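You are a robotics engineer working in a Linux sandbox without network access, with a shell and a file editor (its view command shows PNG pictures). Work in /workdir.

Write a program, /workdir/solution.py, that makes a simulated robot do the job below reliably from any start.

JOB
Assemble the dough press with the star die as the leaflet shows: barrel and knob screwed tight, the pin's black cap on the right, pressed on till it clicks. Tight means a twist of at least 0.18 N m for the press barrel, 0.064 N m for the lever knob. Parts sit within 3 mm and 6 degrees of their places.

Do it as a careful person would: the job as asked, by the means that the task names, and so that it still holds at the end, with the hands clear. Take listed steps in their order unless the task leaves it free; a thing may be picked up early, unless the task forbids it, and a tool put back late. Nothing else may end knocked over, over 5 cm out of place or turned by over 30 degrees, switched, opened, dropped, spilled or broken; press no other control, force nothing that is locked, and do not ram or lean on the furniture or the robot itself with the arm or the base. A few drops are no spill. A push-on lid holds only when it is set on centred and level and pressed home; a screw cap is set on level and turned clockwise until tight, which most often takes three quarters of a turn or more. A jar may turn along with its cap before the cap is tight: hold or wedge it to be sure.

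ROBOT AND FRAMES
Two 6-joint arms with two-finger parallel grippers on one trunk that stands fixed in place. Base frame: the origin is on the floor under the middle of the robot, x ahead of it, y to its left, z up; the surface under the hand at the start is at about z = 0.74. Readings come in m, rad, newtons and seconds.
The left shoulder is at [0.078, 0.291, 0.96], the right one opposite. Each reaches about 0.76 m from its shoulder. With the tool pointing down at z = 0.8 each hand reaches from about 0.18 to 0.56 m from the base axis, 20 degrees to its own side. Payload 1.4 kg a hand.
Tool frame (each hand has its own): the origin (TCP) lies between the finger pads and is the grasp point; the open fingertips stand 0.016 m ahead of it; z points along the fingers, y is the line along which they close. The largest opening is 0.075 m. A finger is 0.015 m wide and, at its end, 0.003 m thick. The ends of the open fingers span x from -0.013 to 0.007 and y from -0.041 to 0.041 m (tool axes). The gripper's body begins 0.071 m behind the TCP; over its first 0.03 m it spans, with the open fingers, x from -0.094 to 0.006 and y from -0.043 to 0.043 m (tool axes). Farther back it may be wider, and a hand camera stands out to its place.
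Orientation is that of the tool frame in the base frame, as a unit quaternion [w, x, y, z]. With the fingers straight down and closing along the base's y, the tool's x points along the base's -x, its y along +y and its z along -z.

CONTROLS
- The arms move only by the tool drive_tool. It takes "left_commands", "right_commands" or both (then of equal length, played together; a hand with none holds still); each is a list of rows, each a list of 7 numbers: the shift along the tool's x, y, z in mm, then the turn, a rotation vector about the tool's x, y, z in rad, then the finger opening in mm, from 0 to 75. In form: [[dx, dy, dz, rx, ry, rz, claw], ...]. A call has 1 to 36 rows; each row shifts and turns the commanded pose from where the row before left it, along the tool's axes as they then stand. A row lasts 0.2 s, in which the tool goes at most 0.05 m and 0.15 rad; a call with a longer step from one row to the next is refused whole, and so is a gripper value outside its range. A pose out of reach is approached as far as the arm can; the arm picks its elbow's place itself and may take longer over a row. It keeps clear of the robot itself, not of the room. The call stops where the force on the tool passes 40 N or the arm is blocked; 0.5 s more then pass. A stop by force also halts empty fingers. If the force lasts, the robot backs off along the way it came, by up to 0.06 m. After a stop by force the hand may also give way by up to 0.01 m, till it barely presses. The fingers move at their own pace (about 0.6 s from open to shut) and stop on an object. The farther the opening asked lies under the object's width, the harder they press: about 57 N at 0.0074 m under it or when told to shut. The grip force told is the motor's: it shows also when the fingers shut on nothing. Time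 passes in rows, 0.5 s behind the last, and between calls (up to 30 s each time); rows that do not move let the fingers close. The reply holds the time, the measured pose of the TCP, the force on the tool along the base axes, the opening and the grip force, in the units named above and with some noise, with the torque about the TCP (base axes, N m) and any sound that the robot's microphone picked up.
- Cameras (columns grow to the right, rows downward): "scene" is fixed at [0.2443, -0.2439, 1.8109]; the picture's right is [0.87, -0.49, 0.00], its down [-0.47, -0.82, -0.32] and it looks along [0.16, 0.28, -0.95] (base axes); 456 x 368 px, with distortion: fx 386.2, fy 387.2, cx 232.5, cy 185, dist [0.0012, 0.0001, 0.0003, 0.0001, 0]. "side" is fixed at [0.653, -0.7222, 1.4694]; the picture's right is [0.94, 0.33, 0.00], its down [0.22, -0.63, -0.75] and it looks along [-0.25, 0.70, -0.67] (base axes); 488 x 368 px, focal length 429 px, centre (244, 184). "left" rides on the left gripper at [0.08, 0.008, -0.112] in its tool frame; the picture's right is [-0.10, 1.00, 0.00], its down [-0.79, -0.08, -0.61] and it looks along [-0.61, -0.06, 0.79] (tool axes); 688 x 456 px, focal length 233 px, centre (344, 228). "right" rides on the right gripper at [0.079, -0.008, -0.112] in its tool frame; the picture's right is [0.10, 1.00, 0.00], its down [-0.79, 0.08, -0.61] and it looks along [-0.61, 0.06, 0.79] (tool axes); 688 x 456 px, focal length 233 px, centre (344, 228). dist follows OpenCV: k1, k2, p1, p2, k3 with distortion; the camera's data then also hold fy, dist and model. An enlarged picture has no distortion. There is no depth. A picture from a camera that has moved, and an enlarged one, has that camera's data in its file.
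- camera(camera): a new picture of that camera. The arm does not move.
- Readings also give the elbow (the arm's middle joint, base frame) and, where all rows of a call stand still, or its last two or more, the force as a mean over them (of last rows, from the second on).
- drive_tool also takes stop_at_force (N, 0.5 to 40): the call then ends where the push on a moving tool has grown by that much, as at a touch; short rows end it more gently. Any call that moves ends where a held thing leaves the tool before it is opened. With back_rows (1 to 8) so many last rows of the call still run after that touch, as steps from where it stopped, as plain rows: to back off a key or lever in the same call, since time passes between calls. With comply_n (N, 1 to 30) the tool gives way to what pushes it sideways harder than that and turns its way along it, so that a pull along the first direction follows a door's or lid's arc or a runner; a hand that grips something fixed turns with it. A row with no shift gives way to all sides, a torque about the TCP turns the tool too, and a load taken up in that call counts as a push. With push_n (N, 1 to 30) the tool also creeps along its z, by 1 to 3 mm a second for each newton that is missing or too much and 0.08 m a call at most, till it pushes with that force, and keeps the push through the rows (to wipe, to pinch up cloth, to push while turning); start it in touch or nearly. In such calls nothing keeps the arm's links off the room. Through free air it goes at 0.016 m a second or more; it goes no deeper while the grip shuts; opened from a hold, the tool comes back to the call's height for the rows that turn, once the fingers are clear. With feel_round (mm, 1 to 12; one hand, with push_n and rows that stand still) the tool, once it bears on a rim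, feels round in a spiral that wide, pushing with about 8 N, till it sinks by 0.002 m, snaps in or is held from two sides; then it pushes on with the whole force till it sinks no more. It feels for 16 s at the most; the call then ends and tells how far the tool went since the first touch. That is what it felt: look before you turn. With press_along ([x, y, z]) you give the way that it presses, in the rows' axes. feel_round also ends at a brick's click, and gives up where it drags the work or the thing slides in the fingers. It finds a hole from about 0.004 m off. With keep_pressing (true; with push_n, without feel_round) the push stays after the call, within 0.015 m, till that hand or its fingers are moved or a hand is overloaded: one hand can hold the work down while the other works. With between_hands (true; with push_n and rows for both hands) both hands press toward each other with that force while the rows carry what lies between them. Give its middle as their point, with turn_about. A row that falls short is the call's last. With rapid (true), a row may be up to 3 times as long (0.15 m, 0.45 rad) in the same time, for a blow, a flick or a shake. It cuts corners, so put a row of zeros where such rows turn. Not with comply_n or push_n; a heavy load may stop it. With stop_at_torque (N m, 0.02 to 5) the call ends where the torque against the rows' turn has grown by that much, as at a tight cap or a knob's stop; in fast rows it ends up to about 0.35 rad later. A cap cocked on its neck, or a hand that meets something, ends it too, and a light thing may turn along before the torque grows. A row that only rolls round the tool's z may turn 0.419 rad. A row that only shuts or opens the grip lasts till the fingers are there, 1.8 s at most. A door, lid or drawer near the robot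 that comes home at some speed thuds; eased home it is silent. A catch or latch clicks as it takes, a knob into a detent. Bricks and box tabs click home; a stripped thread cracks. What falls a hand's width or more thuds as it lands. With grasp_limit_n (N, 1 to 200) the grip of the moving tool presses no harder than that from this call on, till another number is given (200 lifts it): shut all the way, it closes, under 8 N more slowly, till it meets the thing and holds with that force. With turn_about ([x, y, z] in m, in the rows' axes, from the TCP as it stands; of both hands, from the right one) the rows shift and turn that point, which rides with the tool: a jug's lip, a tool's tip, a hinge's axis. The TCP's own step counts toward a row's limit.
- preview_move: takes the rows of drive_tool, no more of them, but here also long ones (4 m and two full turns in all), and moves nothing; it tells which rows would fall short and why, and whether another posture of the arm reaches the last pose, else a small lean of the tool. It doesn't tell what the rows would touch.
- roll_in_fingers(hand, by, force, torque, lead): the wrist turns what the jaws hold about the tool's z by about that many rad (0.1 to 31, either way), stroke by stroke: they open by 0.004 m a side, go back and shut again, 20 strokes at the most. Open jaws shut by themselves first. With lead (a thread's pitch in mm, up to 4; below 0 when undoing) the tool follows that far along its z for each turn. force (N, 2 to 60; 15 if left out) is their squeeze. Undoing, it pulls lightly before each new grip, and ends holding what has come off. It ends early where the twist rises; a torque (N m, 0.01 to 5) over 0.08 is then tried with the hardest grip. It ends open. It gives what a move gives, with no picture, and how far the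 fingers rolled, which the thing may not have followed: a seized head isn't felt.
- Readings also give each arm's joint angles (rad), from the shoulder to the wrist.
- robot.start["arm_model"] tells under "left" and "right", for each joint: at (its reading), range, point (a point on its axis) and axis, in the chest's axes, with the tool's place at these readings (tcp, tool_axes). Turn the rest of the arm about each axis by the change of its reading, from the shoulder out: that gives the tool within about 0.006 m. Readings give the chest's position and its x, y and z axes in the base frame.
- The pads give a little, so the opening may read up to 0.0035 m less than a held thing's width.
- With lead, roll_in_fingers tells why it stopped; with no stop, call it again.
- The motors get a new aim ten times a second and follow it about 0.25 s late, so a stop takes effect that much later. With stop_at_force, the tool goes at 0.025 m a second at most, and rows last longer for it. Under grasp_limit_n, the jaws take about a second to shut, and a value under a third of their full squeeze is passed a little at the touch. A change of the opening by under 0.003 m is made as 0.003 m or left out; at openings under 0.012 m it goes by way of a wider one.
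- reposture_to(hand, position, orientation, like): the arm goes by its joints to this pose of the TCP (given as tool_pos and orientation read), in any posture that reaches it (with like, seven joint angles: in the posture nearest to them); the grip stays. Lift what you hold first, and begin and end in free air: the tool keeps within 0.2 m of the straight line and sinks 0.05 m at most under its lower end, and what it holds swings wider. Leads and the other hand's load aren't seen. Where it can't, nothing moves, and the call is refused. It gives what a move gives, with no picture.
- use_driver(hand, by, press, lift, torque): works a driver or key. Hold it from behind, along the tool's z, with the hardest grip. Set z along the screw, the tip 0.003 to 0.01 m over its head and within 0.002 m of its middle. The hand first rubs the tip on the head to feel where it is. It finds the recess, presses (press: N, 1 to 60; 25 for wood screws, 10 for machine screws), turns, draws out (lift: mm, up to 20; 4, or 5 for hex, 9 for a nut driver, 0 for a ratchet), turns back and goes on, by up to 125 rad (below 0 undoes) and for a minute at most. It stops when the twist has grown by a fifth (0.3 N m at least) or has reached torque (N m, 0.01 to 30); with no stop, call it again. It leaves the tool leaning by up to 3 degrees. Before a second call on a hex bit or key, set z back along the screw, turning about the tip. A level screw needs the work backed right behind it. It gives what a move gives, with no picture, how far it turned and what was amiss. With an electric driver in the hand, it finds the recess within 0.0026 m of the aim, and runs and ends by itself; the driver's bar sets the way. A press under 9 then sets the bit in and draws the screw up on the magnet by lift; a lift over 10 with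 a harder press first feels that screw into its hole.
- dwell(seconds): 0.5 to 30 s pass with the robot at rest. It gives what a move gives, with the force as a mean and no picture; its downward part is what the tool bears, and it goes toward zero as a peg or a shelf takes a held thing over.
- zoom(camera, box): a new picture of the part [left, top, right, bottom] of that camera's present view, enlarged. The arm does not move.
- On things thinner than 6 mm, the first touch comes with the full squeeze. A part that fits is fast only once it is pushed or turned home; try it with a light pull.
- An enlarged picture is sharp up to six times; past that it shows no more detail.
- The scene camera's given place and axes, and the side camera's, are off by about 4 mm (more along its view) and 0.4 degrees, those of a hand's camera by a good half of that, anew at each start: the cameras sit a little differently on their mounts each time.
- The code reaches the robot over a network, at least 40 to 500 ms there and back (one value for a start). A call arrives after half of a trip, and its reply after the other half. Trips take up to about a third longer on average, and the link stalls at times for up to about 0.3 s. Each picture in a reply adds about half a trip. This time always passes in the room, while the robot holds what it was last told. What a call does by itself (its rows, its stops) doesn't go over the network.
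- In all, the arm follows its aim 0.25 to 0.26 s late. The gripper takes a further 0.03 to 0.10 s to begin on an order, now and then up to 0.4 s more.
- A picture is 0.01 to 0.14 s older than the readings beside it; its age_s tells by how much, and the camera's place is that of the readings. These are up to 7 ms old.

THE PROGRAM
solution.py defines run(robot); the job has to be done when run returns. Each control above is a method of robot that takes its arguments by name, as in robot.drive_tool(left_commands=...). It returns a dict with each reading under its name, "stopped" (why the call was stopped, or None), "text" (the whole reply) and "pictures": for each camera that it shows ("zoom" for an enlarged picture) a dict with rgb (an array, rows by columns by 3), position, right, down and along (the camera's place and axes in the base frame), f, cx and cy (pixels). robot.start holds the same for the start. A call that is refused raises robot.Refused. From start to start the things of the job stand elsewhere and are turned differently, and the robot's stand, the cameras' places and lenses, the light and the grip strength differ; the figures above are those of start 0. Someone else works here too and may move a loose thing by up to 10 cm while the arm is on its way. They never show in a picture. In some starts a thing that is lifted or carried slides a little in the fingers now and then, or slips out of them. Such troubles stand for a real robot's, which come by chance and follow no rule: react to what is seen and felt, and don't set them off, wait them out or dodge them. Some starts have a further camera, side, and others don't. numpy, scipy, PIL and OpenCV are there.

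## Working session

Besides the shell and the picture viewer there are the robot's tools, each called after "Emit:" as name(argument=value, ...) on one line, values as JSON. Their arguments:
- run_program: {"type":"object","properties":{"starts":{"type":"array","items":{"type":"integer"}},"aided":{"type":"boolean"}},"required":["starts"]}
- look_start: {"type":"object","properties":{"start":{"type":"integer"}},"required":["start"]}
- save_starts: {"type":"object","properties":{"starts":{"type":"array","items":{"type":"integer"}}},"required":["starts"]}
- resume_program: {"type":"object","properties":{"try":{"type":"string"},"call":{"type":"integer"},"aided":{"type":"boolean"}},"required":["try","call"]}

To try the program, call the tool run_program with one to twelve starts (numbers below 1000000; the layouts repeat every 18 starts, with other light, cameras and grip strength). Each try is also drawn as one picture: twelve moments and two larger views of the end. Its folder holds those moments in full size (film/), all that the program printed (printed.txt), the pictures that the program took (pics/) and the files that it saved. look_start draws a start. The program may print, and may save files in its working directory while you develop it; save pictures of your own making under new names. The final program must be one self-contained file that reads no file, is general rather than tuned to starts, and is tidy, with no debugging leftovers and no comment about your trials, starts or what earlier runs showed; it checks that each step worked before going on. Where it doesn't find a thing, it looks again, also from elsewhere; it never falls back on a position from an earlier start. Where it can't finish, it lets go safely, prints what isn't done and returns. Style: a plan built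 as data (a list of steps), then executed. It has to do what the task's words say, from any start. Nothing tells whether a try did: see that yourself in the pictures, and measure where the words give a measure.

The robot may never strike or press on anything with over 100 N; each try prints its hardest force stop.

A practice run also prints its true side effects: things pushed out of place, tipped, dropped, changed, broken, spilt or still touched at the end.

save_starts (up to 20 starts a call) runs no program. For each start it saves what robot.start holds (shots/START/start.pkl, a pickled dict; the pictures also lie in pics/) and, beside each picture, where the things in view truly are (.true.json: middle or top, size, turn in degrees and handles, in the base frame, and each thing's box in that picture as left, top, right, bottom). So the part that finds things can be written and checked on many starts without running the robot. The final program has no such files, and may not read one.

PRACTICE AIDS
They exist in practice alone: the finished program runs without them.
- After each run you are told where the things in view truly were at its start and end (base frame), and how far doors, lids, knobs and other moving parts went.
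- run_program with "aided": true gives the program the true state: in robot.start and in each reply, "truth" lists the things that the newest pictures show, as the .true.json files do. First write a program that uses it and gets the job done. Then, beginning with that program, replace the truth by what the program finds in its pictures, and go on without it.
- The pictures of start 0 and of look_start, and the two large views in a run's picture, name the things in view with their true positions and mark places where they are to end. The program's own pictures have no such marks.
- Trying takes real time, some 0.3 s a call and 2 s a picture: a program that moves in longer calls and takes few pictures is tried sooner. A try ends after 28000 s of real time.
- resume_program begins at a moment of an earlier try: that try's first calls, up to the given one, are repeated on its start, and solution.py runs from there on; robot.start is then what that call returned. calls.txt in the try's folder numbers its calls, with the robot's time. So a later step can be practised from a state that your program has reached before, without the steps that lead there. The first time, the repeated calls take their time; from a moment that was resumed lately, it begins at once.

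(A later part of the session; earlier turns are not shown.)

```bash
cd /workdir; cat src/a_head.py src/b_kin.py src/f_arms.py
```

```text
"""Assembles the dough press. Lengths are in millimetres, angles in radians, poses are 4x4 matrices."""
import itertools

import cv2
import numpy as np
from scipy.ndimage import maximum_filter1d, median_filter, minimum_filter1d
from scipy.spatial import ConvexHull
from scipy.spatial.distance import cdist
from scipy.spatial.transform import Rotation

TABLE_Z = 740.0
EX, EY, EZ = np.eye(3)
DEG = np.pi / 180


class Trouble(Exception):
    """A step did not work."""


class NoWay(Trouble):
    """A planning function has found no way; it can be asked again when things stand otherwise."""

    def __init__(self, purpose, plan):
        super().__init__(f"no way to {purpose}")
        self.plan = plan


def planned(purpose, plan):
    result = plan()
    if result is None:
        raise NoWay(purpose, plan)
    return result


# ---------------------------------------------------------------- poses

def unit(v):
    v = np.asarray(v, float)
    return v / np.maximum(np.linalg.norm(v, axis=-1, keepdims=True), 1e-12)


def pose(rotation=None, place=(0, 0, 0)):
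    out = np.eye(4)
    if rotation is not None:
        out[:3, :3] = rotation
    out[:3, 3] = place
    return out


def shift(x=0.0, y=0.0, z=0.0):
    return pose(None, (x, y, z))


def turn(axis, angle=1.0):
    return pose(cv2.Rodrigues(np.asarray(axis, float) * angle)[0])


def turns(axis, angles):
    """A stack of turns about one unit axis."""
    angles, cross = np.asarray(angles, float)[..., None, None], np.zeros((4, 4))
    cross[:3, :3] = np.cross(np.eye(3), axis)
    return np.eye(4) + np.sin(angles) * cross + (1 - np.cos(angles)) * cross @ cross


def invert(a):
    return pose(a[:3, :3].T, -a[:3, :3].T @ a[:3, 3])


def carry(a, points):
    points = np.asarray(points, float)
    return points @ np.swapaxes(a[..., :3, :3], -1, -2) + (a[:, None, :3, 3] if a.ndim > 2 else a[:3, 3])


def rotvec(a):
    return Rotation.from_matrix(a[:3, :3]).as_rotvec()


def step_pose(v):
    """Pose of a shift v[:3] and a rotation vector v[3:]."""
    return pose(turn(v[3:6])[:3, :3], v[:3])


def step_between(a, b):
    d = invert(a) @ b
    return np.r_[d[:3, 3], rotvec(d)]


def blend(a, b, share):
    return a @ step_pose(step_between(a, b) * share)


def yaw_of(a):
    return np.arctan2(a[1, 0], a[0, 0])


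def wrap(angle):
    return (angle + np.pi) % (2 * np.pi) - np.pi


def angle_between(u, v):
    return np.arccos(np.clip(unit(u) @ unit(v), -1, 1))


def swing(u, v):
    """The least rotation that takes direction u to direction v."""
    return turn(unit(np.cross(u, v)), angle_between(u, v))


def on_table(x, y, yaw=0.0):
    return shift(x, y, TABLE_Z) @ turn(EZ, yaw)


def down(yaw=0.0, pitch=0.0, lean=0.0):
    """Tool pointing down with its body toward yaw; pitch swings the fingers that way, lean to the left of it."""
    return turn(EZ, yaw) @ turn(EX, lean) @ turn(EY, np.pi - pitch)


# ---------------------------------------------------------------- arm kinematics

SIDES = {"left": 1, "right": -1}
JOINT_LOW = np.array([-2.55, -1.536, -1.536, -1.536, -1.536, -2.059])
JOINT_HIGH = np.array([2.55, 2.059, 1.483, 1.536, 1.536, 2.059])
JOINT_AXES = np.array([EZ, EY, EY, EY, EZ, EX])
LINKS = np.array([[60, 0, 960], [20, 0, 0], [0, 0, 264], [245, 0, 60], [74, 0, 0], [0, 0, 0]], float)
WRIST_TO_TOOL = pose([[0, 0, 1], [0, 1, 0], [-1, 0, 0]], (166.3, 0, -44.0))


def joint_frames(hand, joints):
    """The frames behind each of the six joints, then the tool; joints may be a stack."""
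    frames, frame = [], shift(y=300 * SIDES[hand])
    for link, axis, angle in zip(LINKS, JOINT_AXES, np.transpose(joints)):
        frame = frame @ shift(*link) @ turns(axis, angle)
        frames.append(frame)
    return frames + [frame @ WRIST_TO_TOOL]


def tool_at(hand, joints):
    return joint_frames(hand, joints)[-1]


def joints_for(hand, tool):
    """Joint angles of the elbow-up posture for a tool pose or a stack of them; nan beyond the arm's length."""
    wrist = tool @ invert(WRIST_TO_TOOL)
    x, y, z = (wrist[..., :3, 3] - [60, 300 * SIDES[hand], 960]).T
    base = np.arctan2(y, x)
    r = turns(EZ, -base) @ wrist
    pitch, roll = np.arctan2(-r[..., 2, 0], r[..., 0, 0]), np.arctan2(-r[..., 1, 2], r[..., 1, 1])
    yaw = np.arcsin(np.clip(r[..., 1, 0], -1, 1))
    out, up = np.hypot(x, y) - 20 - 74 * np.cos(pitch), z + 74 * np.sin(pitch)
    upper, fore, span = 264.0, np.hypot(245, 60), np.hypot(out, up)
    with np.errstate(invalid="ignore"):
        shoulder = np.arctan2(out, up) - np.arccos((upper ** 2 + span ** 2 - fore ** 2) / (2 * upper * span))
        elbow = np.arccos((span ** 2 - upper ** 2 - fore ** 2) / (2 * upper * fore)) - np.arctan2(245, 60)
    return np.stack([base, shoulder, elbow, wrap(pitch - shoulder - elbow), yaw, roll], -1)


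def joint_room(joints):
    """How far the nearest joint is from its end; a nearly straight elbow or folded wrist counts as near its end."""
    rooms = np.minimum(joints - JOINT_LOW, JOINT_HIGH - joints).min(-1)
    rooms = np.minimum(rooms, np.minimum(0.5 * (joints[..., 2] + 1.1), 1.35 - np.abs(joints[..., 4])))
    return np.nan_to_num(rooms, nan=-1.0)


def jacobian(hand, joints, point):
    """Speed of a point that rides with the tool (m) and the tool's turning, for each joint's speed."""
    axes = [(frame[:3, :3] @ axis, frame[:3, 3]) for frame, axis in zip(joint_frames(hand, joints), JOINT_AXES)]
    return np.array([np.r_[np.cross(axis, point - origin) / 1000, axis] for axis, origin in axes]).T


# ---------------------------------------------------------------- where the hands truly are

def root(covariance):
    """Rows whose sum, each taken a normally distributed number of times, has this covariance."""
    return np.linalg.cholesky(covariance).T


def spread(shifts, turns_in_degrees):
    return np.diag(np.r_[np.broadcast_to(shifts, 3), np.broadcast_to(turns_in_degrees, 3) * DEG] ** 2)


class Calibration:
    """A Kalman filter for what the readings miss, fed by views of the stand.

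    For each arm it holds the joints' offsets and gains, the foot's place and the camera's mount; then the stand's place.
    """
    ARM_SPREAD = np.r_[np.array([1, 1, 1, 2.5, 2, 2.5]) * DEG, [0.012] * 6, 7, 7, 3, 2.2, 2.2, 2.2, [0.25 * DEG] * 3]
    TYPICAL_JOINTS = np.array([0, 0.7, -0.2, 0.8, 0, 0])
    SLICES = {"left": slice(0, 21), "right": slice(21, 42)}

    def __init__(self):
        self.state, self.learned = np.zeros(45), False
        self.covariance = np.diag(np.r_[self.ARM_SPREAD, self.ARM_SPREAD, 0, 0, 0] ** 2)

    def frames(self, hand, joints, state=None):
        own = (self.state if state is None else state)[self.SLICES[hand]]
        true_joints = joints + own[:6] + own[6:12] * (joints - self.TYPICAL_JOINTS)
        return [shift(*own[12:15]) @ frame for frame in joint_frames(hand, true_joints)]

    def joints(self, hand, tool):
        """What the joints read when the tool truly is at this pose."""
        own = self.state[self.SLICES[hand]]
        return (joints_for(hand, shift(*-own[12:15]) @ tool) - own[:6] + own[6:12] * self.TYPICAL_JOINTS) / (1 + own[6:12])

    def camera(self, arm, state=None):
        own = (self.state if state is None else state)[self.SLICES[arm.hand]]
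        return self.frames(arm.hand, arm.joints, state)[-1] @ arm.mount @ step_pose(own[15:21])

    def set_stand(self, at, doubt):
        self.state[42:] = at[0, 3], at[1, 3], yaw_of(at)
        self.covariance[42:], self.covariance[:, 42:] = 0, 0
        self.doubt_stand(doubt)

    def doubt_stand(self, doubt):
        self.covariance[42:, 42:] += np.diag([doubt, doubt, doubt / 100]) ** 2

    def stand(self, state=None):
        return on_table(*(self.state if state is None else state)[42:])

    def rates(self, sight):
        """How a pose in a camera's frame, given as a function of the state, changes with the state."""
        base = sight(self.state)
        return np.array([step_between(base, sight(self.state + step)) for step in 1e-4 * np.eye(45)]).T * 1e4

    def doubt(self, sight):
        rates = self.rates(sight)
        return rates @ self.covariance @ rates.T + spread(0.7, 0.2)

    def learn(self, sight, seen, doubt, remaining):
        """Takes in a seen pose, whose covariance was doubt before the fit and is remaining after it."""
        rates, before = self.rates(sight), self.state
        gain = self.covariance @ rates.T @ np.linalg.inv(doubt)
        for _ in range(3):
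            self.state = before + gain @ (step_between(sight(self.state), seen) + rates @ (self.state - before))
        self.covariance, self.learned = self.covariance - gain @ (doubt - remaining) @ gain.T, True


# ---------------------------------------------------------------- the arms

OPEN = 75.0
STIFFNESS = np.array([80, 80, 80, 10, 10, 10])


class Lag:
    """How far each joint rests behind its aim: a bias, and the trail of its friction against its last motion."""

    def __init__(self):
        self.state = np.c_[np.zeros(6), [0.005, 0.012, 0.009, 0.008, 0.006, 0.006]]
        self.covariance = np.tile(np.diag([0.008, 0.003]) ** 2, (6, 1, 1))

    def at(self, signs):
        return self.state[:, 0] + signs * self.state[:, 1]

    def doubt_bias(self):
        self.covariance[:, 0, 0] += 0.015 ** 2

    def learn(self, signs, moved, lags):
        surprises = lags - self.at(signs)
        for j in np.flatnonzero((signs * moved > 0.002) | (signs * surprises > 0.004)):
            rates, doubt = np.array([1, signs[j]]), self.covariance[j] + np.eye(2) * 0.001 ** 2
            variance = rates @ doubt @ rates + 0.0035 ** 2
            gain = doubt @ rates / variance
            self.state[j] += gain * np.clip(surprises[j], -2.5 * variance ** 0.5, 2.5 * variance ** 0.5)
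            self.covariance[j] = doubt - np.outer(gain, rates @ doubt)


class Arm:
    """An arm's readings and the joint angles it was last told (aim).

    It may carry a part, by one of that part's holds; load is its body in the tool frame.
    To get free of the work, it spreads its fingers to opening and goes straight to exit.
    """

    def __init__(self, hand, start, calibration):
        self.hand, self.calibration, self.lag = hand, calibration, Lag()
        self.read(start)
        self.aim, self.claw, self.opening, self.exit = self.joints, OPEN, OPEN, None
        self.part, self.hold, self.load = None, None, None
        self.mount = invert(tool_at(hand, self.joints)) @ View(start["pictures"][hand]).at

    def read(self, reply):
        side = SIDES[self.hand]
        joints = (np.delete(reply[self.hand + "_joint angles"], 2) - np.pi / 2 * np.array([0, 0, 1, 0, 1, 0])) * [-side, 1, 1, 1, side, -side]
        place = tool_at(self.hand, joints)[:3, 3]
        rates = jacobian(self.hand, joints, place)[:3]
        self.joints = joints + np.linalg.pinv(rates) @ (reply[self.hand + "_tool_pos"] - place / 1000)
        self.gap = 1000 * reply[self.hand + "_finger_gap"]
        self.force, self.torque = np.array(reply[self.hand + "_force"]), np.array(reply[self.hand + "_torque"])

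    @property
    def tool(self):
        return self.calibration.frames(self.hand, self.joints)[-1]

    @property
    def engaged(self):
        return self.exit is not None

    @property
    def tip(self):
        """The point of the held part that goes in first, in the tool frame."""
        return carry(self.load.at, (0, 72 if self.part == "lever" else 0, 0))

    def joints_for(self, tool):
        return self.calibration.joints(self.hand, tool)

    def balls(self, joints, gap=None, load=None):
        """For a stack of postures, the balls that cover the arm, its hand and a load."""
        frames = self.calibration.frames(self.hand, np.atleast_2d(joints))
        carried = hand_balls(max(self.gap, self.claw) if gap is None else gap)
        carried = carried if load is None else np.r_[carried, load.balls()]
        return np.concatenate([carry_balls(frames[-1], carried), link_balls(frames)], 1)

    def gaps(self, balls):
        """The free space between each ball and this arm."""
        own = self.balls(self.joints, load=self.load)[0]
        own = np.r_[own[own[:, 3] > 5], own[own[:, 3] <= 5][::5] + [0, 0, 0, 5]]
        out, reach = np.full(len(balls), ROOMY), balls[:, 3:] + 50 + ROOMY
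        near = np.flatnonzero(((balls[:, :3] > own[:, :3].min(0) - reach) & (balls[:, :3] < own[:, :3].max(0) + reach)).all(1))
        if len(near):
            out[near] = np.minimum((cdist(balls[near, :3], own[:, :3]) - own[:, 3]).min(1) - balls[near, 3], ROOMY)
        return out

    def line(self, tool, pace=10.0, about=(0, 0, 0)):
        """Postures, one a row, that take a point of the tool straight to its place at that pose, pace mm a row."""
        a, b = self.tool @ shift(*about), tool @ shift(*about)
        step = step_between(a, b)
        count = int(max(np.linalg.norm(step[:3]), 250 * np.linalg.norm(step[3:])) / pace) + 1
        return self.joints_for(np.array([a @ step_pose(step * (i + 1) / count) for i in range(count)]) @ invert(shift(*about)))

    def lead(self, path, knock=0.0):
        """Aims that make the joints follow a path in spite of friction, and the way in which each turns last.

        Slight knocks keep slow joints from sticking.
        """
        path = np.r_[[self.joints], path]
        signs = np.sign(np.diff(path, axis=0)) * (np.ptp(path, axis=0) > 0.002)
        signs = np.r_[signs[:1], signs]
        aims = path + self.lag.at(signs)
        if knock:
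            aims = np.r_[aims + knock * signs * (-1) ** np.arange(len(aims))[::-1, None], aims[-1:]]
        return aims, signs[-1]

    def strain(self, joints, force, about=(0, 0, 0), torque=(0, 0, 0)):
        """How far the aim has to lie beyond a posture for a point of the tool to exert a force (base axes)."""
        rates = jacobian(self.hand, joints, carry(tool_at(self.hand, joints), about))
        return rates.T @ np.r_[force, torque] / STIFFNESS

    def paced(self, aims):
        """The aims, with more between them where a step is too long for a row."""
        aims = np.r_[[self.aim], aims]
        counts = (row_lengths(self.hand, aims) / 47).astype(int) + 1
        return np.concatenate([np.linspace(a, b, count + 1)[1:] for a, b, count in zip(aims, aims[1:], counts)])

    def rows(self, aims):
        tools = tool_at(self.hand, np.r_[[self.aim], aims])
        return [[*map(float, step_between(a, b)), float(self.claw)] for a, b in zip(tools, tools[1:])]


def row_lengths(hand, postures):
    """The tool's steps between postures in mm, with turns counted as the robot limits them."""
    tools = tool_at(hand, postures)
    steps = np.array([step_between(a, b) for a, b in zip(tools, tools[1:])])
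    return np.maximum(np.linalg.norm(steps[:, :3], axis=1), 333 * np.linalg.norm(steps[:, 3:], axis=1))


def eased(hand, postures, pace):
    """Postures, one a row, that lead through the given ones with a soft start and stop, at most pace mm a row."""
    fine = np.concatenate([postures[:1]] + [np.linspace(a, b, 13)[1:] for a, b in zip(postures, postures[1:])])
    way = np.r_[0, np.cumsum(row_lengths(hand, fine) + 1e-6)]
    speeds = np.ones(int(way[-1] / pace) + 2)
    speeds[[0, -1]] = 0.5
    marks = np.cumsum(speeds) / speeds.sum() * way[-1]
    return np.stack([np.interp(marks, way, column) for column in fine.T], 1)
```

```bash
cd /workdir; cat src/g_cell.py
```

```text
# ---------------------------------------------------------------- moving and looking

class Cell:
    """The robot and what it knows of the things before it."""

    def __init__(self, robot):
        self.robot, self.calibration = robot, Calibration()
        self.arms = {hand: Arm(hand, robot.start, self.calibration) for hand in SIDES}
        self.table_colours = {name: View(picture).table for name, picture in robot.start["pictures"].items()}
        self.loose, self.mounted, self.doubted, self.lost_stand = {}, {}, set(), True
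        self.backdrop, self.clutter, self.reserved, self.inland = Backdrop(), [], [], np.zeros(GRID.shape[:2])
        self.random, self.troubles, self.heard = np.random.default_rng(0), 0, ""

    @property
    def stand(self):
        return self.calibration.stand()

    def other(self, arm):
        return next(other for other in self.arms.values() if other is not arm)

    def holder(self, name):
        return next((arm for arm in self.arms.values() if arm.part == name), None)

    def knows(self, name):
        if name == "stand":
            return not self.lost_stand
        return name in self.loose or name in self.mounted or self.holder(name) is not None

    def bodies(self, without=()):
        """The parts that no hand holds. Loose ones are known in the base frame, mounted ones in the stand's."""
        poses = {"stand": self.stand, **self.loose, **{name: self.stand @ at for name, at in self.mounted.items()}}
        return [Body(SHAPES[name], at) for name, at in poses.items() if name not in without and not self.holder(name)]

    def clearance(self, arm, joints, gap=None, load=None, without=(), alone=False):
        """For each posture, the free space to the things around and that to the table."""
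        balls = arm.balls(joints, gap, load)
        flat = balls.reshape(-1, 4)
        things = self.bodies(without) + self.clutter + [self.backdrop, ROOM] + ([] if alone else [self.other(arm)])
        gaps = np.min([thing.gaps(flat) for thing in things], 0).reshape(balls.shape[:2])
        return gaps.min(1), (balls[..., 2] - balls[..., 3]).min(1) - TABLE_Z

    # ------------------------------------------------------------ moves

    def drive(self, aims, **options):
        """Plays aims for one arm or both, a row each; returns why it was stopped, if it was."""
        if not all(np.isfinite(path).all() and joint_room(path).min() > -0.15 for path in aims.values()):
            raise Trouble("a move leads out of reach")
        aims = {arm: arm.paced(path) for arm, path in aims.items()}
        count = max(map(len, aims.values()))
        aims = {arm: np.r_[path, np.repeat(path[-1:], count - len(path), 0)] for arm, path in aims.items()}
        for first in range(0, count, 36):
            pieces = {arm: path[first:first + 36] for arm, path in aims.items()}
            reply = self.robot.drive_tool(**{arm.hand + "_commands": arm.rows(piece) for arm, piece in pieces.items()}, **options)
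            self.take_in(reply)
            for arm, piece in pieces.items():
                arm.aim = piece[-1]
                if reply["stopped"]:
                    arm.aim = arm.joints
                    arm.lag.doubt_bias()
            if reply["stopped"]:
                return reply["stopped"]
        return None

    def take_in(self, reply):
        self.heard += reply["text"]
        for arm in self.arms.values():
            if arm.hand + "_tool_pos" in reply:
                arm.read(reply)

    def move(self, arm, path, knock=0.0, free=False):
        """Follows postures; a slow move through free air also tells how the joints lag."""
        before, (aims, signs) = arm.joints, arm.lead(path, knock)
        stopped = self.drive({arm: aims})
        if stopped:
            raise Trouble(f"the {arm.hand} arm was stopped: {stopped}")
        if free:
            arm.lag.learn(signs, arm.joints - before, arm.aim - arm.joints)

    def glide(self, arm, tool, pace=3.0, about=(0, 0, 0), free=True):
        self.move(arm, arm.line(tool, pace, about), 0.004, free)

    def settle(self, arm, tool, within=1.5, about=(0, 0, 8)):
        """Goes straight to a pose in free air until a point of the tool is near enough; returns how far off it is."""
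        def off():
            return np.linalg.norm((carry(arm.tool, about) - carry(tool, about)) * [1, 1, 0.7])

        if off() > 20:
            self.move(arm, arm.line(blend(arm.tool, tool, 1 - 9 / off()), 12, about), free=True)
        for _ in range(4):
            self.glide(arm, tool, about=about)
            if off() < within:
                break
        return off()

    def relax(self, arm):
        """Takes the strain out of an arm."""
        self.drive({arm: np.linspace(arm.aim, arm.joints + arm.lag.at(0), 4)[1:]})

    def set_claw(self, arm, claw, **options):
        arm.claw = claw
        self.drive({arm: np.array([arm.aim])}, **options)

    def is_free(self, arm, postures, ends):
        """Whether a path keeps its distance, which may be less near its ends."""
        path = np.r_[postures[:1], eased(arm.hand, postures, 14.0)]
        if joint_room(path).min() < min(0.02, joint_room(postures[[0, -1]]).min() - 1e-6):
            return False
        way = 14.0 * np.arange(len(path))
        need = np.minimum(np.minimum(ends[0] + 0.1 * way, ends[1] + 0.1 * way[::-1]) - 3, 16)
        return all((np.minimum(*self.clearance(arm, path[i::4], load=arm.load)) >= need[i::4]).all()
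                   for i in range(min(4, len(path))))

    def retreats(self, arm, posture, count):
        """Random postures that lie back along the fingers and up from a given one."""
        tool = self.calibration.frames(arm.hand, posture)[-1]
        return arm.joints_for(np.array([shift(z=up) @ tool @ shift(z=-back) for up, back in self.random.uniform(0, 90, (count, 2))]))

    def route(self, arm, goal):
        """Postures to pass through on a free way to a goal posture."""
        start = arm.joints
        ends = np.minimum(*self.clearance(arm, np.array([start, goal]), load=arm.load))
        if self.is_free(arm, np.array([start, goal]), ends):
            return np.array([start, goal])
        for count, size, retreat in ((1, 0.12, 0), (2, 0.12, 0), (0, 0, 1), (1, 0.3, 0), (1, 0.2, 1), (2, 0.25, 0), (2, 0.4, 1)):
            shares = np.sort(self.random.uniform(-0.1, 1.1, (150, count, 1)), 1).clip(0, 1)
            vias = start + shares * (goal - start) + size * (self.random.normal(size=(150, count, 6)) - [0, 0.8, 0, 0.6, 0, 0])
            if retreat:
                vias = np.concatenate([self.retreats(arm, start, 150)[:, None], vias, self.retreats(arm, goal, 150)[:, None]], 1)
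            routes = sorted((np.r_[[start], via, [goal]] for via in vias if joint_room(via).min() > 0.05),
                            key=lambda postures: np.linalg.norm(np.diff(postures, axis=0) * [2, 2, 1.5, 1, 1, 0.7], axis=1).sum())
            for postures in routes[:70]:
                if (np.minimum(*self.clearance(arm, postures[1:-1], load=arm.load)).min() > 14
                        and self.is_free(arm, postures, ends)):
                    return postures
        raise Trouble(f"no free way for the {arm.hand} arm")

    def travel(self, arm, tool, pace=38.0):
        goal = arm.joints_for(tool)
        if joint_room(goal) < 0:
            raise Trouble("a place is out of reach")
        arm.exit = None
        self.move(arm, eased(arm.hand, self.route(arm, goal), pace))

    # ------------------------------------------------------------ looks

    def picture(self, camera, whole=None, points=None, most=3.0):
        """A new view from a camera; given its whole view and some points, enlarged on these."""
        if points is not None:
            pixels = whole.pixels(points)
            low, high = np.clip(pixels.min(0), 0, whole.size), np.clip(pixels.max(0), 0, whole.size)
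            size = whole.size * max(((high - low) / whole.size).max(), 1 / most)
            if size[0] < 0.85 * whole.size[0]:
                corner = np.clip((low + high - size) / 2, 0, whole.size - size)
                box = [int(v) for v in (*corner, *(corner + size))]
                return View(self.robot.zoom(camera=camera, box=box)["pictures"]["zoom"], self.table_colours[camera])
        return View(self.robot.camera(camera=camera)["pictures"][camera], self.table_colours[camera])

    def blank_view(self, arm):
        view = View(self.robot.start["pictures"][arm.hand], self.table_colours[arm.hand])
        view.at = self.calibration.camera(arm)
        return view

    def look(self, arm, bodies=None, margin=12.0, most=3.0):
        """A view from a hand's camera, enlarged on some bodies."""
        view = self.picture(arm.hand, self.blank_view(arm), bodies and around(bodies, margin), most)
        view.at = self.calibration.camera(arm)
        return view

    def hiding(self, without):
        """All that may hide a part from a camera."""
        hands = [Body(hand_shapes(arm.gap), arm.tool) for arm in self.arms.values()]
        loads = [Body(arm.load.shapes, arm.tool @ arm.load.at) for arm in self.arms.values() if arm.load and arm.part not in without]
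        return self.bodies(without) + hands + loads

    def sight(self, arm, view, shapes, place, own_doubt, without, least=0.0):
        """Fits shapes whose pose is a function of the calibration's state, and learns from it. Returns the pose or None."""
        def relative(state):
            return invert(self.calibration.camera(arm, state)) @ place(state)

        view.at = self.calibration.camera(arm)
        doubt = self.calibration.doubt(relative) + own_doubt
        fit = Fit([view], Body(shapes, place(self.calibration.state)), root(doubt), self.hiding(without))
        if not fit.good or fit.support < least:
            return None
        seen = invert(view.at) @ fit.at
        self.calibration.learn(relative, seen, doubt, fit.remaining)
        view.at = self.calibration.camera(arm)
        return view.at @ seen

    def see_stand(self, arm, view=None):
        """The stand's pose as a hand's camera sees it."""
        for doubt in (0, 4):
            self.calibration.doubt_stand(doubt)
            view = view or self.look(arm, [Body(SHAPES["stand"], self.stand)], 12 + 3 * doubt)
            seen = self.sight(arm, view, SHAPES["stand"], self.calibration.stand, spread(0.3, 0.2), ["stand"], 0.55)
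            if seen is not None:
                return seen
            view = None
        self.lost_stand = True
        raise Trouble("the stand is not where it was")

    def see_loose(self, arm, name, doubt=5.0):
        at = self.loose[name]
        body = showing(name, at)
        view = self.look(arm, [body], 2.5 * doubt + 6)
        middle = on_table(*body.corners().mean(0)[:2])
        modes = freedom((doubt, doubt, 0), (0, 0, doubt), invert(at) @ middle)
        seen = self.sight(arm, view, body.shapes, lambda state: at, modes.T @ modes, [name])
        if seen is None:
            del self.loose[name]
            raise Trouble(f"the {name} is not where it was")
        moved = seen @ invert(at) @ middle
        self.loose[name] = on_table(*moved[:2, 3], yaw_of(moved)) @ invert(middle) @ at
        return seen

    def see_mounted(self, arm, name, stand, view=None, looser=0.0):
        """Measures how a part sits on the stand, as just seen by this hand; False if it is not seen there."""
        body, (shifts, tilts) = Body(SHAPES[name], stand @ self.mounted[name]), PLAY[name]
        view = view or self.look(arm, [body], 10 + 3 * looser)
        hinge = invert(SEATS[name]) @ shift(*PIVOT) if name == "lever" else None
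        fit = Fit([view], body, freedom(np.add(shifts, looser), np.add(tilts, 1.5 * looser), hinge), self.hiding([name]))
        if fit.good:
            self.mounted[name] = invert(stand) @ fit.at
        return fit.good

    def see_load(self, arm):
        """Measures how the held part sits in the fingers; False if it is not seen there."""
        body, best = Body(arm.load.shapes, arm.tool @ arm.load.at), None
        for doubt in (1.0, 3.0):
            view = self.look(arm, [body], 6 * doubt + 4, 5.0)
            modes = freedom(np.array([2 * doubt, 1.5, 2 * doubt]), (0.7, 2 * doubt, 0.7), invert(arm.load.at))
            fit = Fit([view], body, modes, self.hiding([arm.part]))
            best = fit if fit.good and (best is None or fit.support > best.support + 0.05) else best
            if best and best.support > 0.6 and np.abs(best.amounts).max() < 2:
                break
        if best:
            arm.load.at = invert(arm.tool) @ best.at
        return best is not None
```

```bash
cd /workdir; cat src/l_steps.py
```

```text
# ---------------------------------------------------------------- fitting parts

def standoff(arm, seat):
    """How far the held part still stands back from a seat along its axis."""
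    return carry(invert(seat) @ arm.tool, arm.tip)[2]


def slide(cell, arm, target, pace=2.0):
    """Takes the held part straight toward a pose, in or near touch."""
    cell.glide(arm, tool_for(arm, target), pace, arm.tip, free=False)
    cell.calibration.doubt_stand(0.7)


def wiggle(cell, arm, target, radius=3.0):
    """Presses the held part toward a pose while its foot is urged round in a circle."""
    angles = np.linspace(0, 3 * np.pi, 16)
    sizes = radius * np.minimum(np.sin(angles / 3) * 3, 1)
    tools = [tool_for(arm, target @ shift(r * np.cos(a), r * np.sin(a))) for r, a in zip(sizes, angles)]
    cell.move(arm, arm.joints_for(np.array(tools)))
    cell.calibration.doubt_stand(0.7)


SEARCH = [(0, 0), (0, 0)] + [(r * np.cos(a), r * np.sin(a)) for r, a in zip([1.6] * 4 + [2.8] * 6, np.arange(10) * 2.4)]


def enter(cell, arm, seat, clear, depth=7.0):
    """Leads the held part's foot into the mouth that lies clear mm back from its seat. Returns the seat as seen."""
    for x, y in SEARCH:
        found = align(cell, arm, seat @ shift(x, y, clear + 6)) @ seat
        for _ in range(2):
            slide(cell, arm, found @ shift(x, y, clear - depth))
            if standoff(arm, found) < clear - depth / 2:
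                return found @ shift(x / 2, y / 2)
        cell.glide(arm, tool_for(arm, found @ shift(z=clear + 6)), about=arm.tip)
    raise Trouble(f"the {arm.part} does not go in")


def bottom(cell, arm, seat, beyond=3.0):
    """Slides the held part on until it goes no farther; returns how far it then stands back from its seat."""
    for _ in range(4):
        before = standoff(arm, seat)
        slide(cell, arm, seat @ shift(z=-beyond), 3.0 if before > 15 else 2.0)
        if standoff(arm, seat) < 1.0 or before - standoff(arm, seat) < 0.7:
            break
    return standoff(arm, seat)


def mount(cell, arm, at):
    """Leaves the held part on the stand."""
    cell.mounted[arm.part] = at
    let_go(cell, arm, HANDLING[arm.part].slack)


def look_from(cell, place, way):
    """Takes an idle hand to where its camera sees a place on the stand from about one way; returns its arm."""
    target, views = carry(cell.stand, place), []
    for arm in cell.arms.values():
        tools = viewpoints(cell, arm, target, (70, 110, 150))[0] if not arm.part and not arm.engaged else []
        for tool in tools:
            sight = (tool @ arm.mount)[:3, 3] - target
            views.append((angle_between(sight, cell.stand[:3, :3] @ way) + np.linalg.norm(sight) / 500, arm, tool))
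    if not views:
        raise Trouble("no way to look at the press")
    _, arm, tool = views[np.argmin([view[0] for view in views] + 0.1 * cell.troubles * cell.random.random(len(views)))]
    approach(cell, arm, tool)
    arm.exit = None
    return arm


SEEN_FROM = {"dish": (0.6, -1, 0.7), "die": (0.3, -1, 1.2), "barrel": (0.5, -1, 1), "piston": (0.5, -1, 1),
             "lever": (-1, -0.5, 1), "pin": (-0.5, -1, 1.2), "cap": (0.5, -1, 1.2), "knob": (-1, -0.5, 0.6)}


def inspect(cell, name, arm=None, fits=lambda off: True):
    """Looks how a part sits, first with this arm as it stands. Returns the arm, and the part's pose relative to its seat.

    One that does not fit counts as loose again, and one that is not seen as lost.
    """
    expected, seen = cell.mounted[name], False
    for looser in (0, 0, 4)[arm is None:]:
        arm = arm or look_from(cell, Body(SHAPES[name], expected).corners().mean(0), SEEN_FROM[name])
        cell.mounted[name] = expected
        seen = cell.see_mounted(arm, name, cell.see_stand(arm), looser=looser)
        off = invert(SEATS[name]) @ cell.mounted[name]
        if seen and fits(off):
            return arm, off
        arm = None
    at = cell.mounted.pop(name)
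    if seen:
        cell.loose[name] = cell.stand @ at
    raise Trouble(f"the {name} does not sit right")


def within(across, low, high, tilt=4.0):
    """A test for a part's pose relative to its seat."""
    return lambda off: np.hypot(*off[:2, 3]) < across and low < off[2, 3] < high and angle_between(off[:3, 2], EZ) < tilt * DEG


def drop_in(cell, name, clear, depth=7.0, hover=20.0, rest=0.0):
    """Sets a round part into or onto the mouth that is clear mm above where it comes to rest."""
    arm, seat = None, SEATS[name] @ shift(z=rest)
    if name not in cell.mounted:
        arm = fetch(cell, name, seat, (clear + hover) * EZ)
        found = enter(cell, arm, seat, clear, depth)
        if bottom(cell, arm, found) > 5:
            wiggle(cell, arm, found @ shift(z=-2), 2.0)
        mount(cell, arm, seat)
    inspect(cell, name, arm, within(2.5, rest - 3.5, rest + (2.2 if rest == 0 else 3.5)))


def nudge(cell, name, face):
    """Pushes a part home along the stand's y, with the fingertips on its face."""
    start, end = shift(y=min((cell.mounted[name] - SEATS[name])[1, 3], 0)) @ SEATS[name] @ face, SEATS[name] @ face
    arm, relative = best_stance(cell, f"push the {name}", "nudge", end, (start - end)[:3, 3] - 9 * EY, 0, without=[name])
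    arm.claw = arm.opening = 0.0
    approach(cell, arm, cell.stand @ shift(0, -14, 20) @ start @ relative)
    stand = cell.see_stand(arm)
    cell.settle(arm, stand @ shift(y=-8) @ start @ relative)
    cell.mounted[name] = SEATS[name]
    cell.glide(arm, stand @ shift(y=-6) @ end @ relative, 5, free=False)
    for _ in range(2):
        cell.glide(arm, stand @ shift(y=1.5) @ end @ relative, 2, free=False)
    cell.calibration.doubt_stand(1.5)
    arm.exit = (stand @ shift(0, -35, 20) @ end @ relative)[:3, 3]
    withdraw(cell, arm)
    return arm


def slide_dish(cell):
    arm, start = None, shift(0, -68, BASE_TOP)
    if "dish" not in cell.mounted:
        arm = fetch(cell, "dish", start, 35 * EZ)
        bottom(cell, arm, align(cell, arm, shift(z=7) @ start) @ start, 1.5)
        mount(cell, arm, start)
    for _ in range(4):
        _, off = inspect(cell, "dish", arm, lambda off: abs(off[0, 3]) < 7 and within(90, -3, 3)(off))
        if np.hypot(*off[:2, 3]) < 2.3:
            return
        arm = nudge(cell, "dish", shift(y=-27))
    raise Trouble("the dish does not reach its stop")


def lay_lever(cell):
    """Lowers the lever into the slot and slides it against the slot's end, where the holes line up."""
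    arm, short = None, SEATS["lever"] @ shift(y=-4)
    if "lever" not in cell.mounted:
        arm = fetch(cell, "lever", short, 45 * EZ)
        slide(cell, arm, enter(cell, arm, short, 25, 9) @ shift(z=8), 3)
        found = cell.see_stand(arm) @ short
        check_load(cell, arm)
        slide(cell, arm, found @ shift(z=0.5))
        for _ in range(2):
            slide(cell, arm, found @ shift(y=5.5))
        mount(cell, arm, SEATS["lever"])
    for _ in range(4):
        arm, off = inspect(cell, "lever", arm, lambda off: within(12, -3, 3)(off) and abs(carry(off, 72 * EY)[2]) < 2)
        if off[1, 3] > -1.0:
            return
        arm, off = inspect(cell, "lever")
        if off[1, 3] > -1.0:
            return
        arm = nudge(cell, "lever", shift(y=-84))
    raise Trouble("the lever does not reach the end of the slot")


def straining(arm, posture, force, about=(0, 0, 0)):
    """Aims that lead softly to where the arm, held at a posture, exerts a force."""
    strain = arm.strain(posture, force, about)
    return np.linspace(arm.aim, posture + strain + arm.lag.at(np.sign(strain) * (np.abs(strain) > 0.004) * 0.7), 4)[1:]


def hold_post(cell):
    """The right hand takes the post from the right and leans on it."""
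    handling, back = HANDLING["post"], np.array([35.0, 0, 25])
    arm, relative = best_stance(cell, "hold the post", "post", UPRIGHT, back, handling.wide, hand="right")
    arm.claw = arm.opening = handling.wide
    approach(cell, arm, cell.stand @ shift(*back) @ relative)
    stand = cell.see_stand(arm)
    close_on(cell, arm, "post", relative, lambda: stand)
    cell.drive({arm: straining(arm, arm.joints, -8 * EZ)})
    cell.calibration.doubt_stand(2)
    return arm


def advance_pin(cell, arm):
    """Pushes the pin through the post and the lever step by step, till the fingertips are at the post."""
    seat, stalls = SEATS["pin"], 0
    found = align(cell, arm, seat @ shift(z=60)) @ seat
    best = 55.0
    while stalls < len(SEARCH):
        x, y = SEARCH[stalls]
        before = standoff(arm, found)
        target = found @ shift(x, y, max(before - 11, 1))
        slide(cell, arm, target)
        if before - standoff(arm, found) < 5 and before > 12:
            wiggle(cell, arm, found @ shift(z=standoff(arm, found) - 7))
        found = cell.see_stand(arm) @ seat
        check_load(cell, arm)
        now = standoff(arm, found)
        if now < 6.5 or 0 < before - now < 1 and now < 11:
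            return now
        if now < best - 2.5:
            best, stalls = now, 0
        elif before - now < 3:
            stalls += 1
            cell.glide(arm, tool_for(arm, found @ shift(*SEARCH[stalls % len(SEARCH)], now + 5)), about=arm.tip, free=False)
    cell.doubted.add("lever")
    raise Trouble("the pin does not go through")


def insert_pin(cell):
    arm = None
    if "pin" not in cell.mounted:
        arm = fetch(cell, "pin", shift(-3) @ SEATS["pin"], -66 * EX, hand="left")
        helper = hold_post(cell)
        mount_at = SEATS["pin"] @ shift(z=advance_pin(cell, arm))
        arm.exit = arm.tool[:3, 3] - 26 * cell.stand[:3, 0]
        mount(cell, arm, mount_at)
        let_go(cell, helper, helper.opening)
    inspect(cell, "pin", arm, within(3, -3, 14, 6))


def touch_pin(cell):
    """The left fingertips push the pin's head against the post and stay on it. Returns the arm and the touching point."""
    seat = SEATS["pin"]
    out = max((invert(seat) @ cell.mounted["pin"])[2, 3], 0)
    arm, relative = best_stance(cell, "press on the pin", "press", seat, -(22 + out) * EX, 0, without=["pin"], hand="left")
    arm.claw = arm.opening = 0.0
    approach(cell, arm, cell.stand @ shift(-22 - out) @ seat @ relative)
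    found, edge = cell.see_stand(arm) @ seat, np.array([5.5, 0, 16])
    cell.settle(arm, found @ shift(z=out + 6) @ relative, about=edge)
    for _ in range(2):
        cell.glide(arm, found @ shift(z=-2) @ relative, 2, edge, free=False)
    cell.relax(arm)
    cell.calibration.doubt_stand(1.5)
    cell.mounted["pin"] = seat
    return arm, edge


def press_cap(cell):
    """Sets the cap on the pin's tip; then both hands press toward each other, harder and harder, till it clicks."""
    seat = SEATS["cap"]
    if "cap" in cell.mounted:
        right, relative = best_stance(cell, "take the cap", "cap", shift(3) @ seat, 28 * EX, HANDLING["cap"].slack,
                                      without=["cap"], hand="right")
        right.claw = right.opening = HANDLING["cap"].slack
        approach(cell, right, cell.stand @ shift(31) @ seat @ relative)
        left, edge = touch_pin(cell)
        found = cell.see_stand(right) @ shift(3) @ seat
        close_on(cell, right, "cap", relative, lambda: found)
        tip = carry(invert(relative), (0, 0, 0))
    else:
        right = fetch(cell, "cap", shift(3) @ seat, 28 * EX, hand="right")
        left, edge = touch_pin(cell)
        bottom(cell, right, enter(cell, right, seat, 14.2, 6))
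        cell.relax(right)
        tip, cell.mounted["cap"], right.opening = right.tip, seat, HANDLING["cap"].slack
        right.part, right.load = None, None
    presses, cell.heard = [(left, left.joints, edge, 1), (right, right.joints, tip, -1)], ""
    for force in (3, 6, 9, 12, 15, 18, 22, 26, 30, 34):
        cell.drive({arm: straining(arm, posture, sign * force * cell.stand[:3, 0], about) for arm, posture, about, sign in presses})
        if heard_click(cell):
            break
    cell.drive({arm: np.linspace(arm.aim, posture + arm.lag.at(0), 7)[1:] for arm, posture, _, _ in presses})
    cell.calibration.doubt_stand(2)
    for arm in (right, left):
        withdraw(cell, arm)
    if not heard_click(cell):
        inspect(cell, "cap", right)
        raise Trouble("the cap did not click")


def heard_click(cell):
    return any(word in line for line in cell.heard.splitlines() if "heard" in line for word in ("snap", "click"))


# ---------------------------------------------------------------- screwing

class Thread:
    """How a part is screwed on: the squeeze and the push (N), the twist that counts as tight (N m) and the most strokes."""

    def __init__(self, squeeze, push, twist, strokes):
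        self.squeeze, self.push, self.twist, self.strokes = squeeze, push, twist, strokes


THREADS = {"barrel": Thread(25, 8, 0.27, 16), "knob": Thread(20, 4, 0.15, 34)}


def stroke_plan(cell, name):
    """The arm, its tool pose relative to a part and the angle of the longest easy clockwise stroke."""
    handling, at, best = HANDLING[name], cell.stand @ shift(*cell.mounted[name][:3, 3]), (0, None)
    tools = at @ ROLLS[None] @ handling.holds[:, None]
    for arm in (arm for arm in cell.arms.values() if not arm.part):
        marks = rate_stances(cell, arm, tools, 12 * EZ, handling.slack, [name])
        marks *= 1 - 0.05 * min(cell.troubles, 4) * cell.random.random((len(marks), 1))
        for count in range(4, 12):
            runs = np.min([np.roll(marks, -i, 1) for i in range(count)], 0)
            runs = np.where(runs > 0, runs + 0.05 * count - 2 * handling.dislike[:, None], 0)
            hold, first = np.unravel_index(runs.argmax(), runs.shape)
            if runs.max() > best[0]:
                best = runs.max(), (arm, invert(at) @ tools[hold, first], (count - 1) * 15 * DEG)
    return best[1]


def arc(arm, at, relative, start, end, step):
    """Postures that take the tool round an upright axis, clockwise for growing angles."""
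    angles = np.linspace(start, end, int(abs(end - start) / step) + 2)[1:]
    return arm.joints_for(at @ turns(EZ, -angles) @ relative)


def stroke(cell, arm, at, span, thread, step=0.07):
    """Turns the gripped part about the upright axis of a pose and presses it down.

    Returns the angle turned, and whether the twist has risen to the tight one.
    """
    relative, about, stiff = invert(at) @ arm.tool, carry(invert(arm.tool), at[:3, 3]), False
    for start, end in zip(np.linspace(0, span, 4), np.linspace(0, span, 4)[1:]):
        path = arc(arm, at, relative, start, end, step)
        aims = arm.lead(path)[0] + [arm.strain(joints, -thread.push * EZ, about) for joints in np.r_[[arm.joints], path]]
        if start == 0:
            cell.drive({arm: np.linspace(arm.aim, aims[0], 4)[1:]})
            easy = arm.torque[2]
        stopped = cell.drive({arm: aims[1:]}, stop_at_torque=thread.twist)
        if stopped and "torque" not in stopped:
            raise Trouble(f"the {arm.hand} arm was stopped: {stopped}")
        stiff = bool(stopped) or arm.torque[2] - easy > thread.twist + 0.05
        if stiff:
            break
    cell.relax(arm)
    cell.calibration.doubt_stand(2.5)
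    return -yaw_of(invert(at) @ arm.tool @ invert(relative)), stiff


def seat_of(cell, name):
    """Where a part belongs in the stand's frame; the knob follows the lever, which has some play."""
    return shift(*carry(cell.mounted["lever"], STUD)) if name == "knob" else SEATS[name]


def see_threaded(cell, arm, name):
    """The pose of a part on its thread as this hand sees it, and its height over its seat."""
    view = cell.look(arm, [Body(SHAPES[part], cell.stand @ at) for part, at in [("stand", UPRIGHT), *cell.mounted.items()]])
    stand, height = cell.see_stand(arm, view), (cell.mounted[name] - seat_of(cell, name))[2, 3]
    if name == "knob":
        cell.see_mounted(arm, "lever", stand, view)
    seat = seat_of(cell, name)
    cell.mounted[name] = seat @ shift(z=height)
    if not cell.see_mounted(arm, name, stand):
        withdraw(cell, arm)
        inspect(cell, name, None, within(9, -5, 16, 8))
        raise Trouble(f"the {name} is not seen between the fingers")
    return stand @ shift(*cell.mounted[name][:3, 3]), (cell.mounted[name] - seat)[2, 3]


def screw_tight(cell, name):
    """Turns a part stroke by stroke till it is down and a fresh stroke meets the tight twist at once."""
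    thread, at = THREADS[name], cell.stand @ shift(*cell.mounted[name][:3, 3])
    arm, relative, span = planned(f"turn the {name}", lambda: stroke_plan(cell, name))
    arm.claw = arm.opening = HANDLING[name].slack
    approach(cell, arm, shift(z=25) @ at @ relative)
    stiff = False
    for _ in range(thread.strokes):
        at, height = see_threaded(cell, arm, name)
        if np.linalg.norm((at @ relative - arm.tool)[:3, 3]) > 1.5:
            cell.settle(arm, at @ relative)
        cell.set_claw(arm, 0.0, grasp_limit_n=thread.squeeze)
        if not holds_width(arm, HANDLING[name].widths).any():
            raise Trouble(f"the fingers missed the {name}")
        angle, stiff = stroke(cell, arm, at, span, thread, 0.035 if stiff else 0.07)
        arm.exit = arm.tool[:3, 3] + 30 * EZ
        if stiff and angle < 20 * DEG and height < 2.5:
            withdraw(cell, arm)
            return
        cell.set_claw(arm, arm.opening)
        cell.move(arm, arc(arm, at, relative, angle, 0, 0.12), free=True)
    raise Trouble(f"the {name} does not get tight")


def start_knob(cell):
    """Sets the knob on the stud and gives it a first turn before letting go, so that it cannot topple."""
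    arm = None
    if "knob" not in cell.mounted:
        arm = fetch(cell, "knob", seat_of(cell, "knob") @ shift(z=4), 30 * EZ, sweep=8)
        align(cell, arm, seat_of(cell, "knob") @ shift(z=22))
        cell.see_mounted(arm, "lever", cell.see_stand(arm))
        seat = seat_of(cell, "knob")
        bottom(cell, arm, enter(cell, arm, seat @ shift(z=4), 6.7, 4))
        cell.relax(arm)
        stroke(cell, arm, pose(None, carry(arm.tool, arm.tip)), 120 * DEG, THREADS["knob"])
        arm.exit = arm.tool[:3, 3] + 30 * EZ
        mount(cell, arm, seat @ shift(z=7))
    inspect(cell, "knob", arm, within(9, -4, 12, 6))


def centre_lever(cell):
    """Takes the lever by its knob to the middle of its play."""
    arm = None
    for _ in range(4):
        arm, off = inspect(cell, "lever", arm)
        aside = carry(off, STUD)[0]
        if abs(aside) < 1.5:
            return
        handling, cell.mounted["knob"] = HANDLING["knob"], seat_of(cell, "knob")
        arm, relative = best_stance(cell, "take the knob", "knob", cell.mounted["knob"], 25 * EZ, handling.slack, without=["knob"])
        arm.claw = arm.opening = handling.slack
        approach(cell, arm, cell.stand @ shift(z=25) @ cell.mounted["knob"] @ relative)
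        close_on(cell, arm, "knob", relative, lambda: see_threaded(cell, arm, "knob")[0], 15.0)
        middle = cell.see_stand(arm) @ shift(0, *cell.mounted["knob"][1:3, 3])
        cell.settle(arm, middle @ relative, 0.8)
        cell.mounted["lever"], cell.mounted["knob"] = SEATS["lever"], SEATS["knob"]
        let_go(cell, arm, handling.slack)
    raise Trouble("the lever does not stay in the middle")


def seat_pin(cell):
    """Takes up the pin's play, so that its head lies against the post."""
    arm = None
    for _ in range(3):
        arm, off = inspect(cell, "pin", arm)
        if off[2, 3] < 1.5:
            return
        arm, _ = touch_pin(cell)
        withdraw(cell, arm)
    raise Trouble("the pin's head stands off")
```

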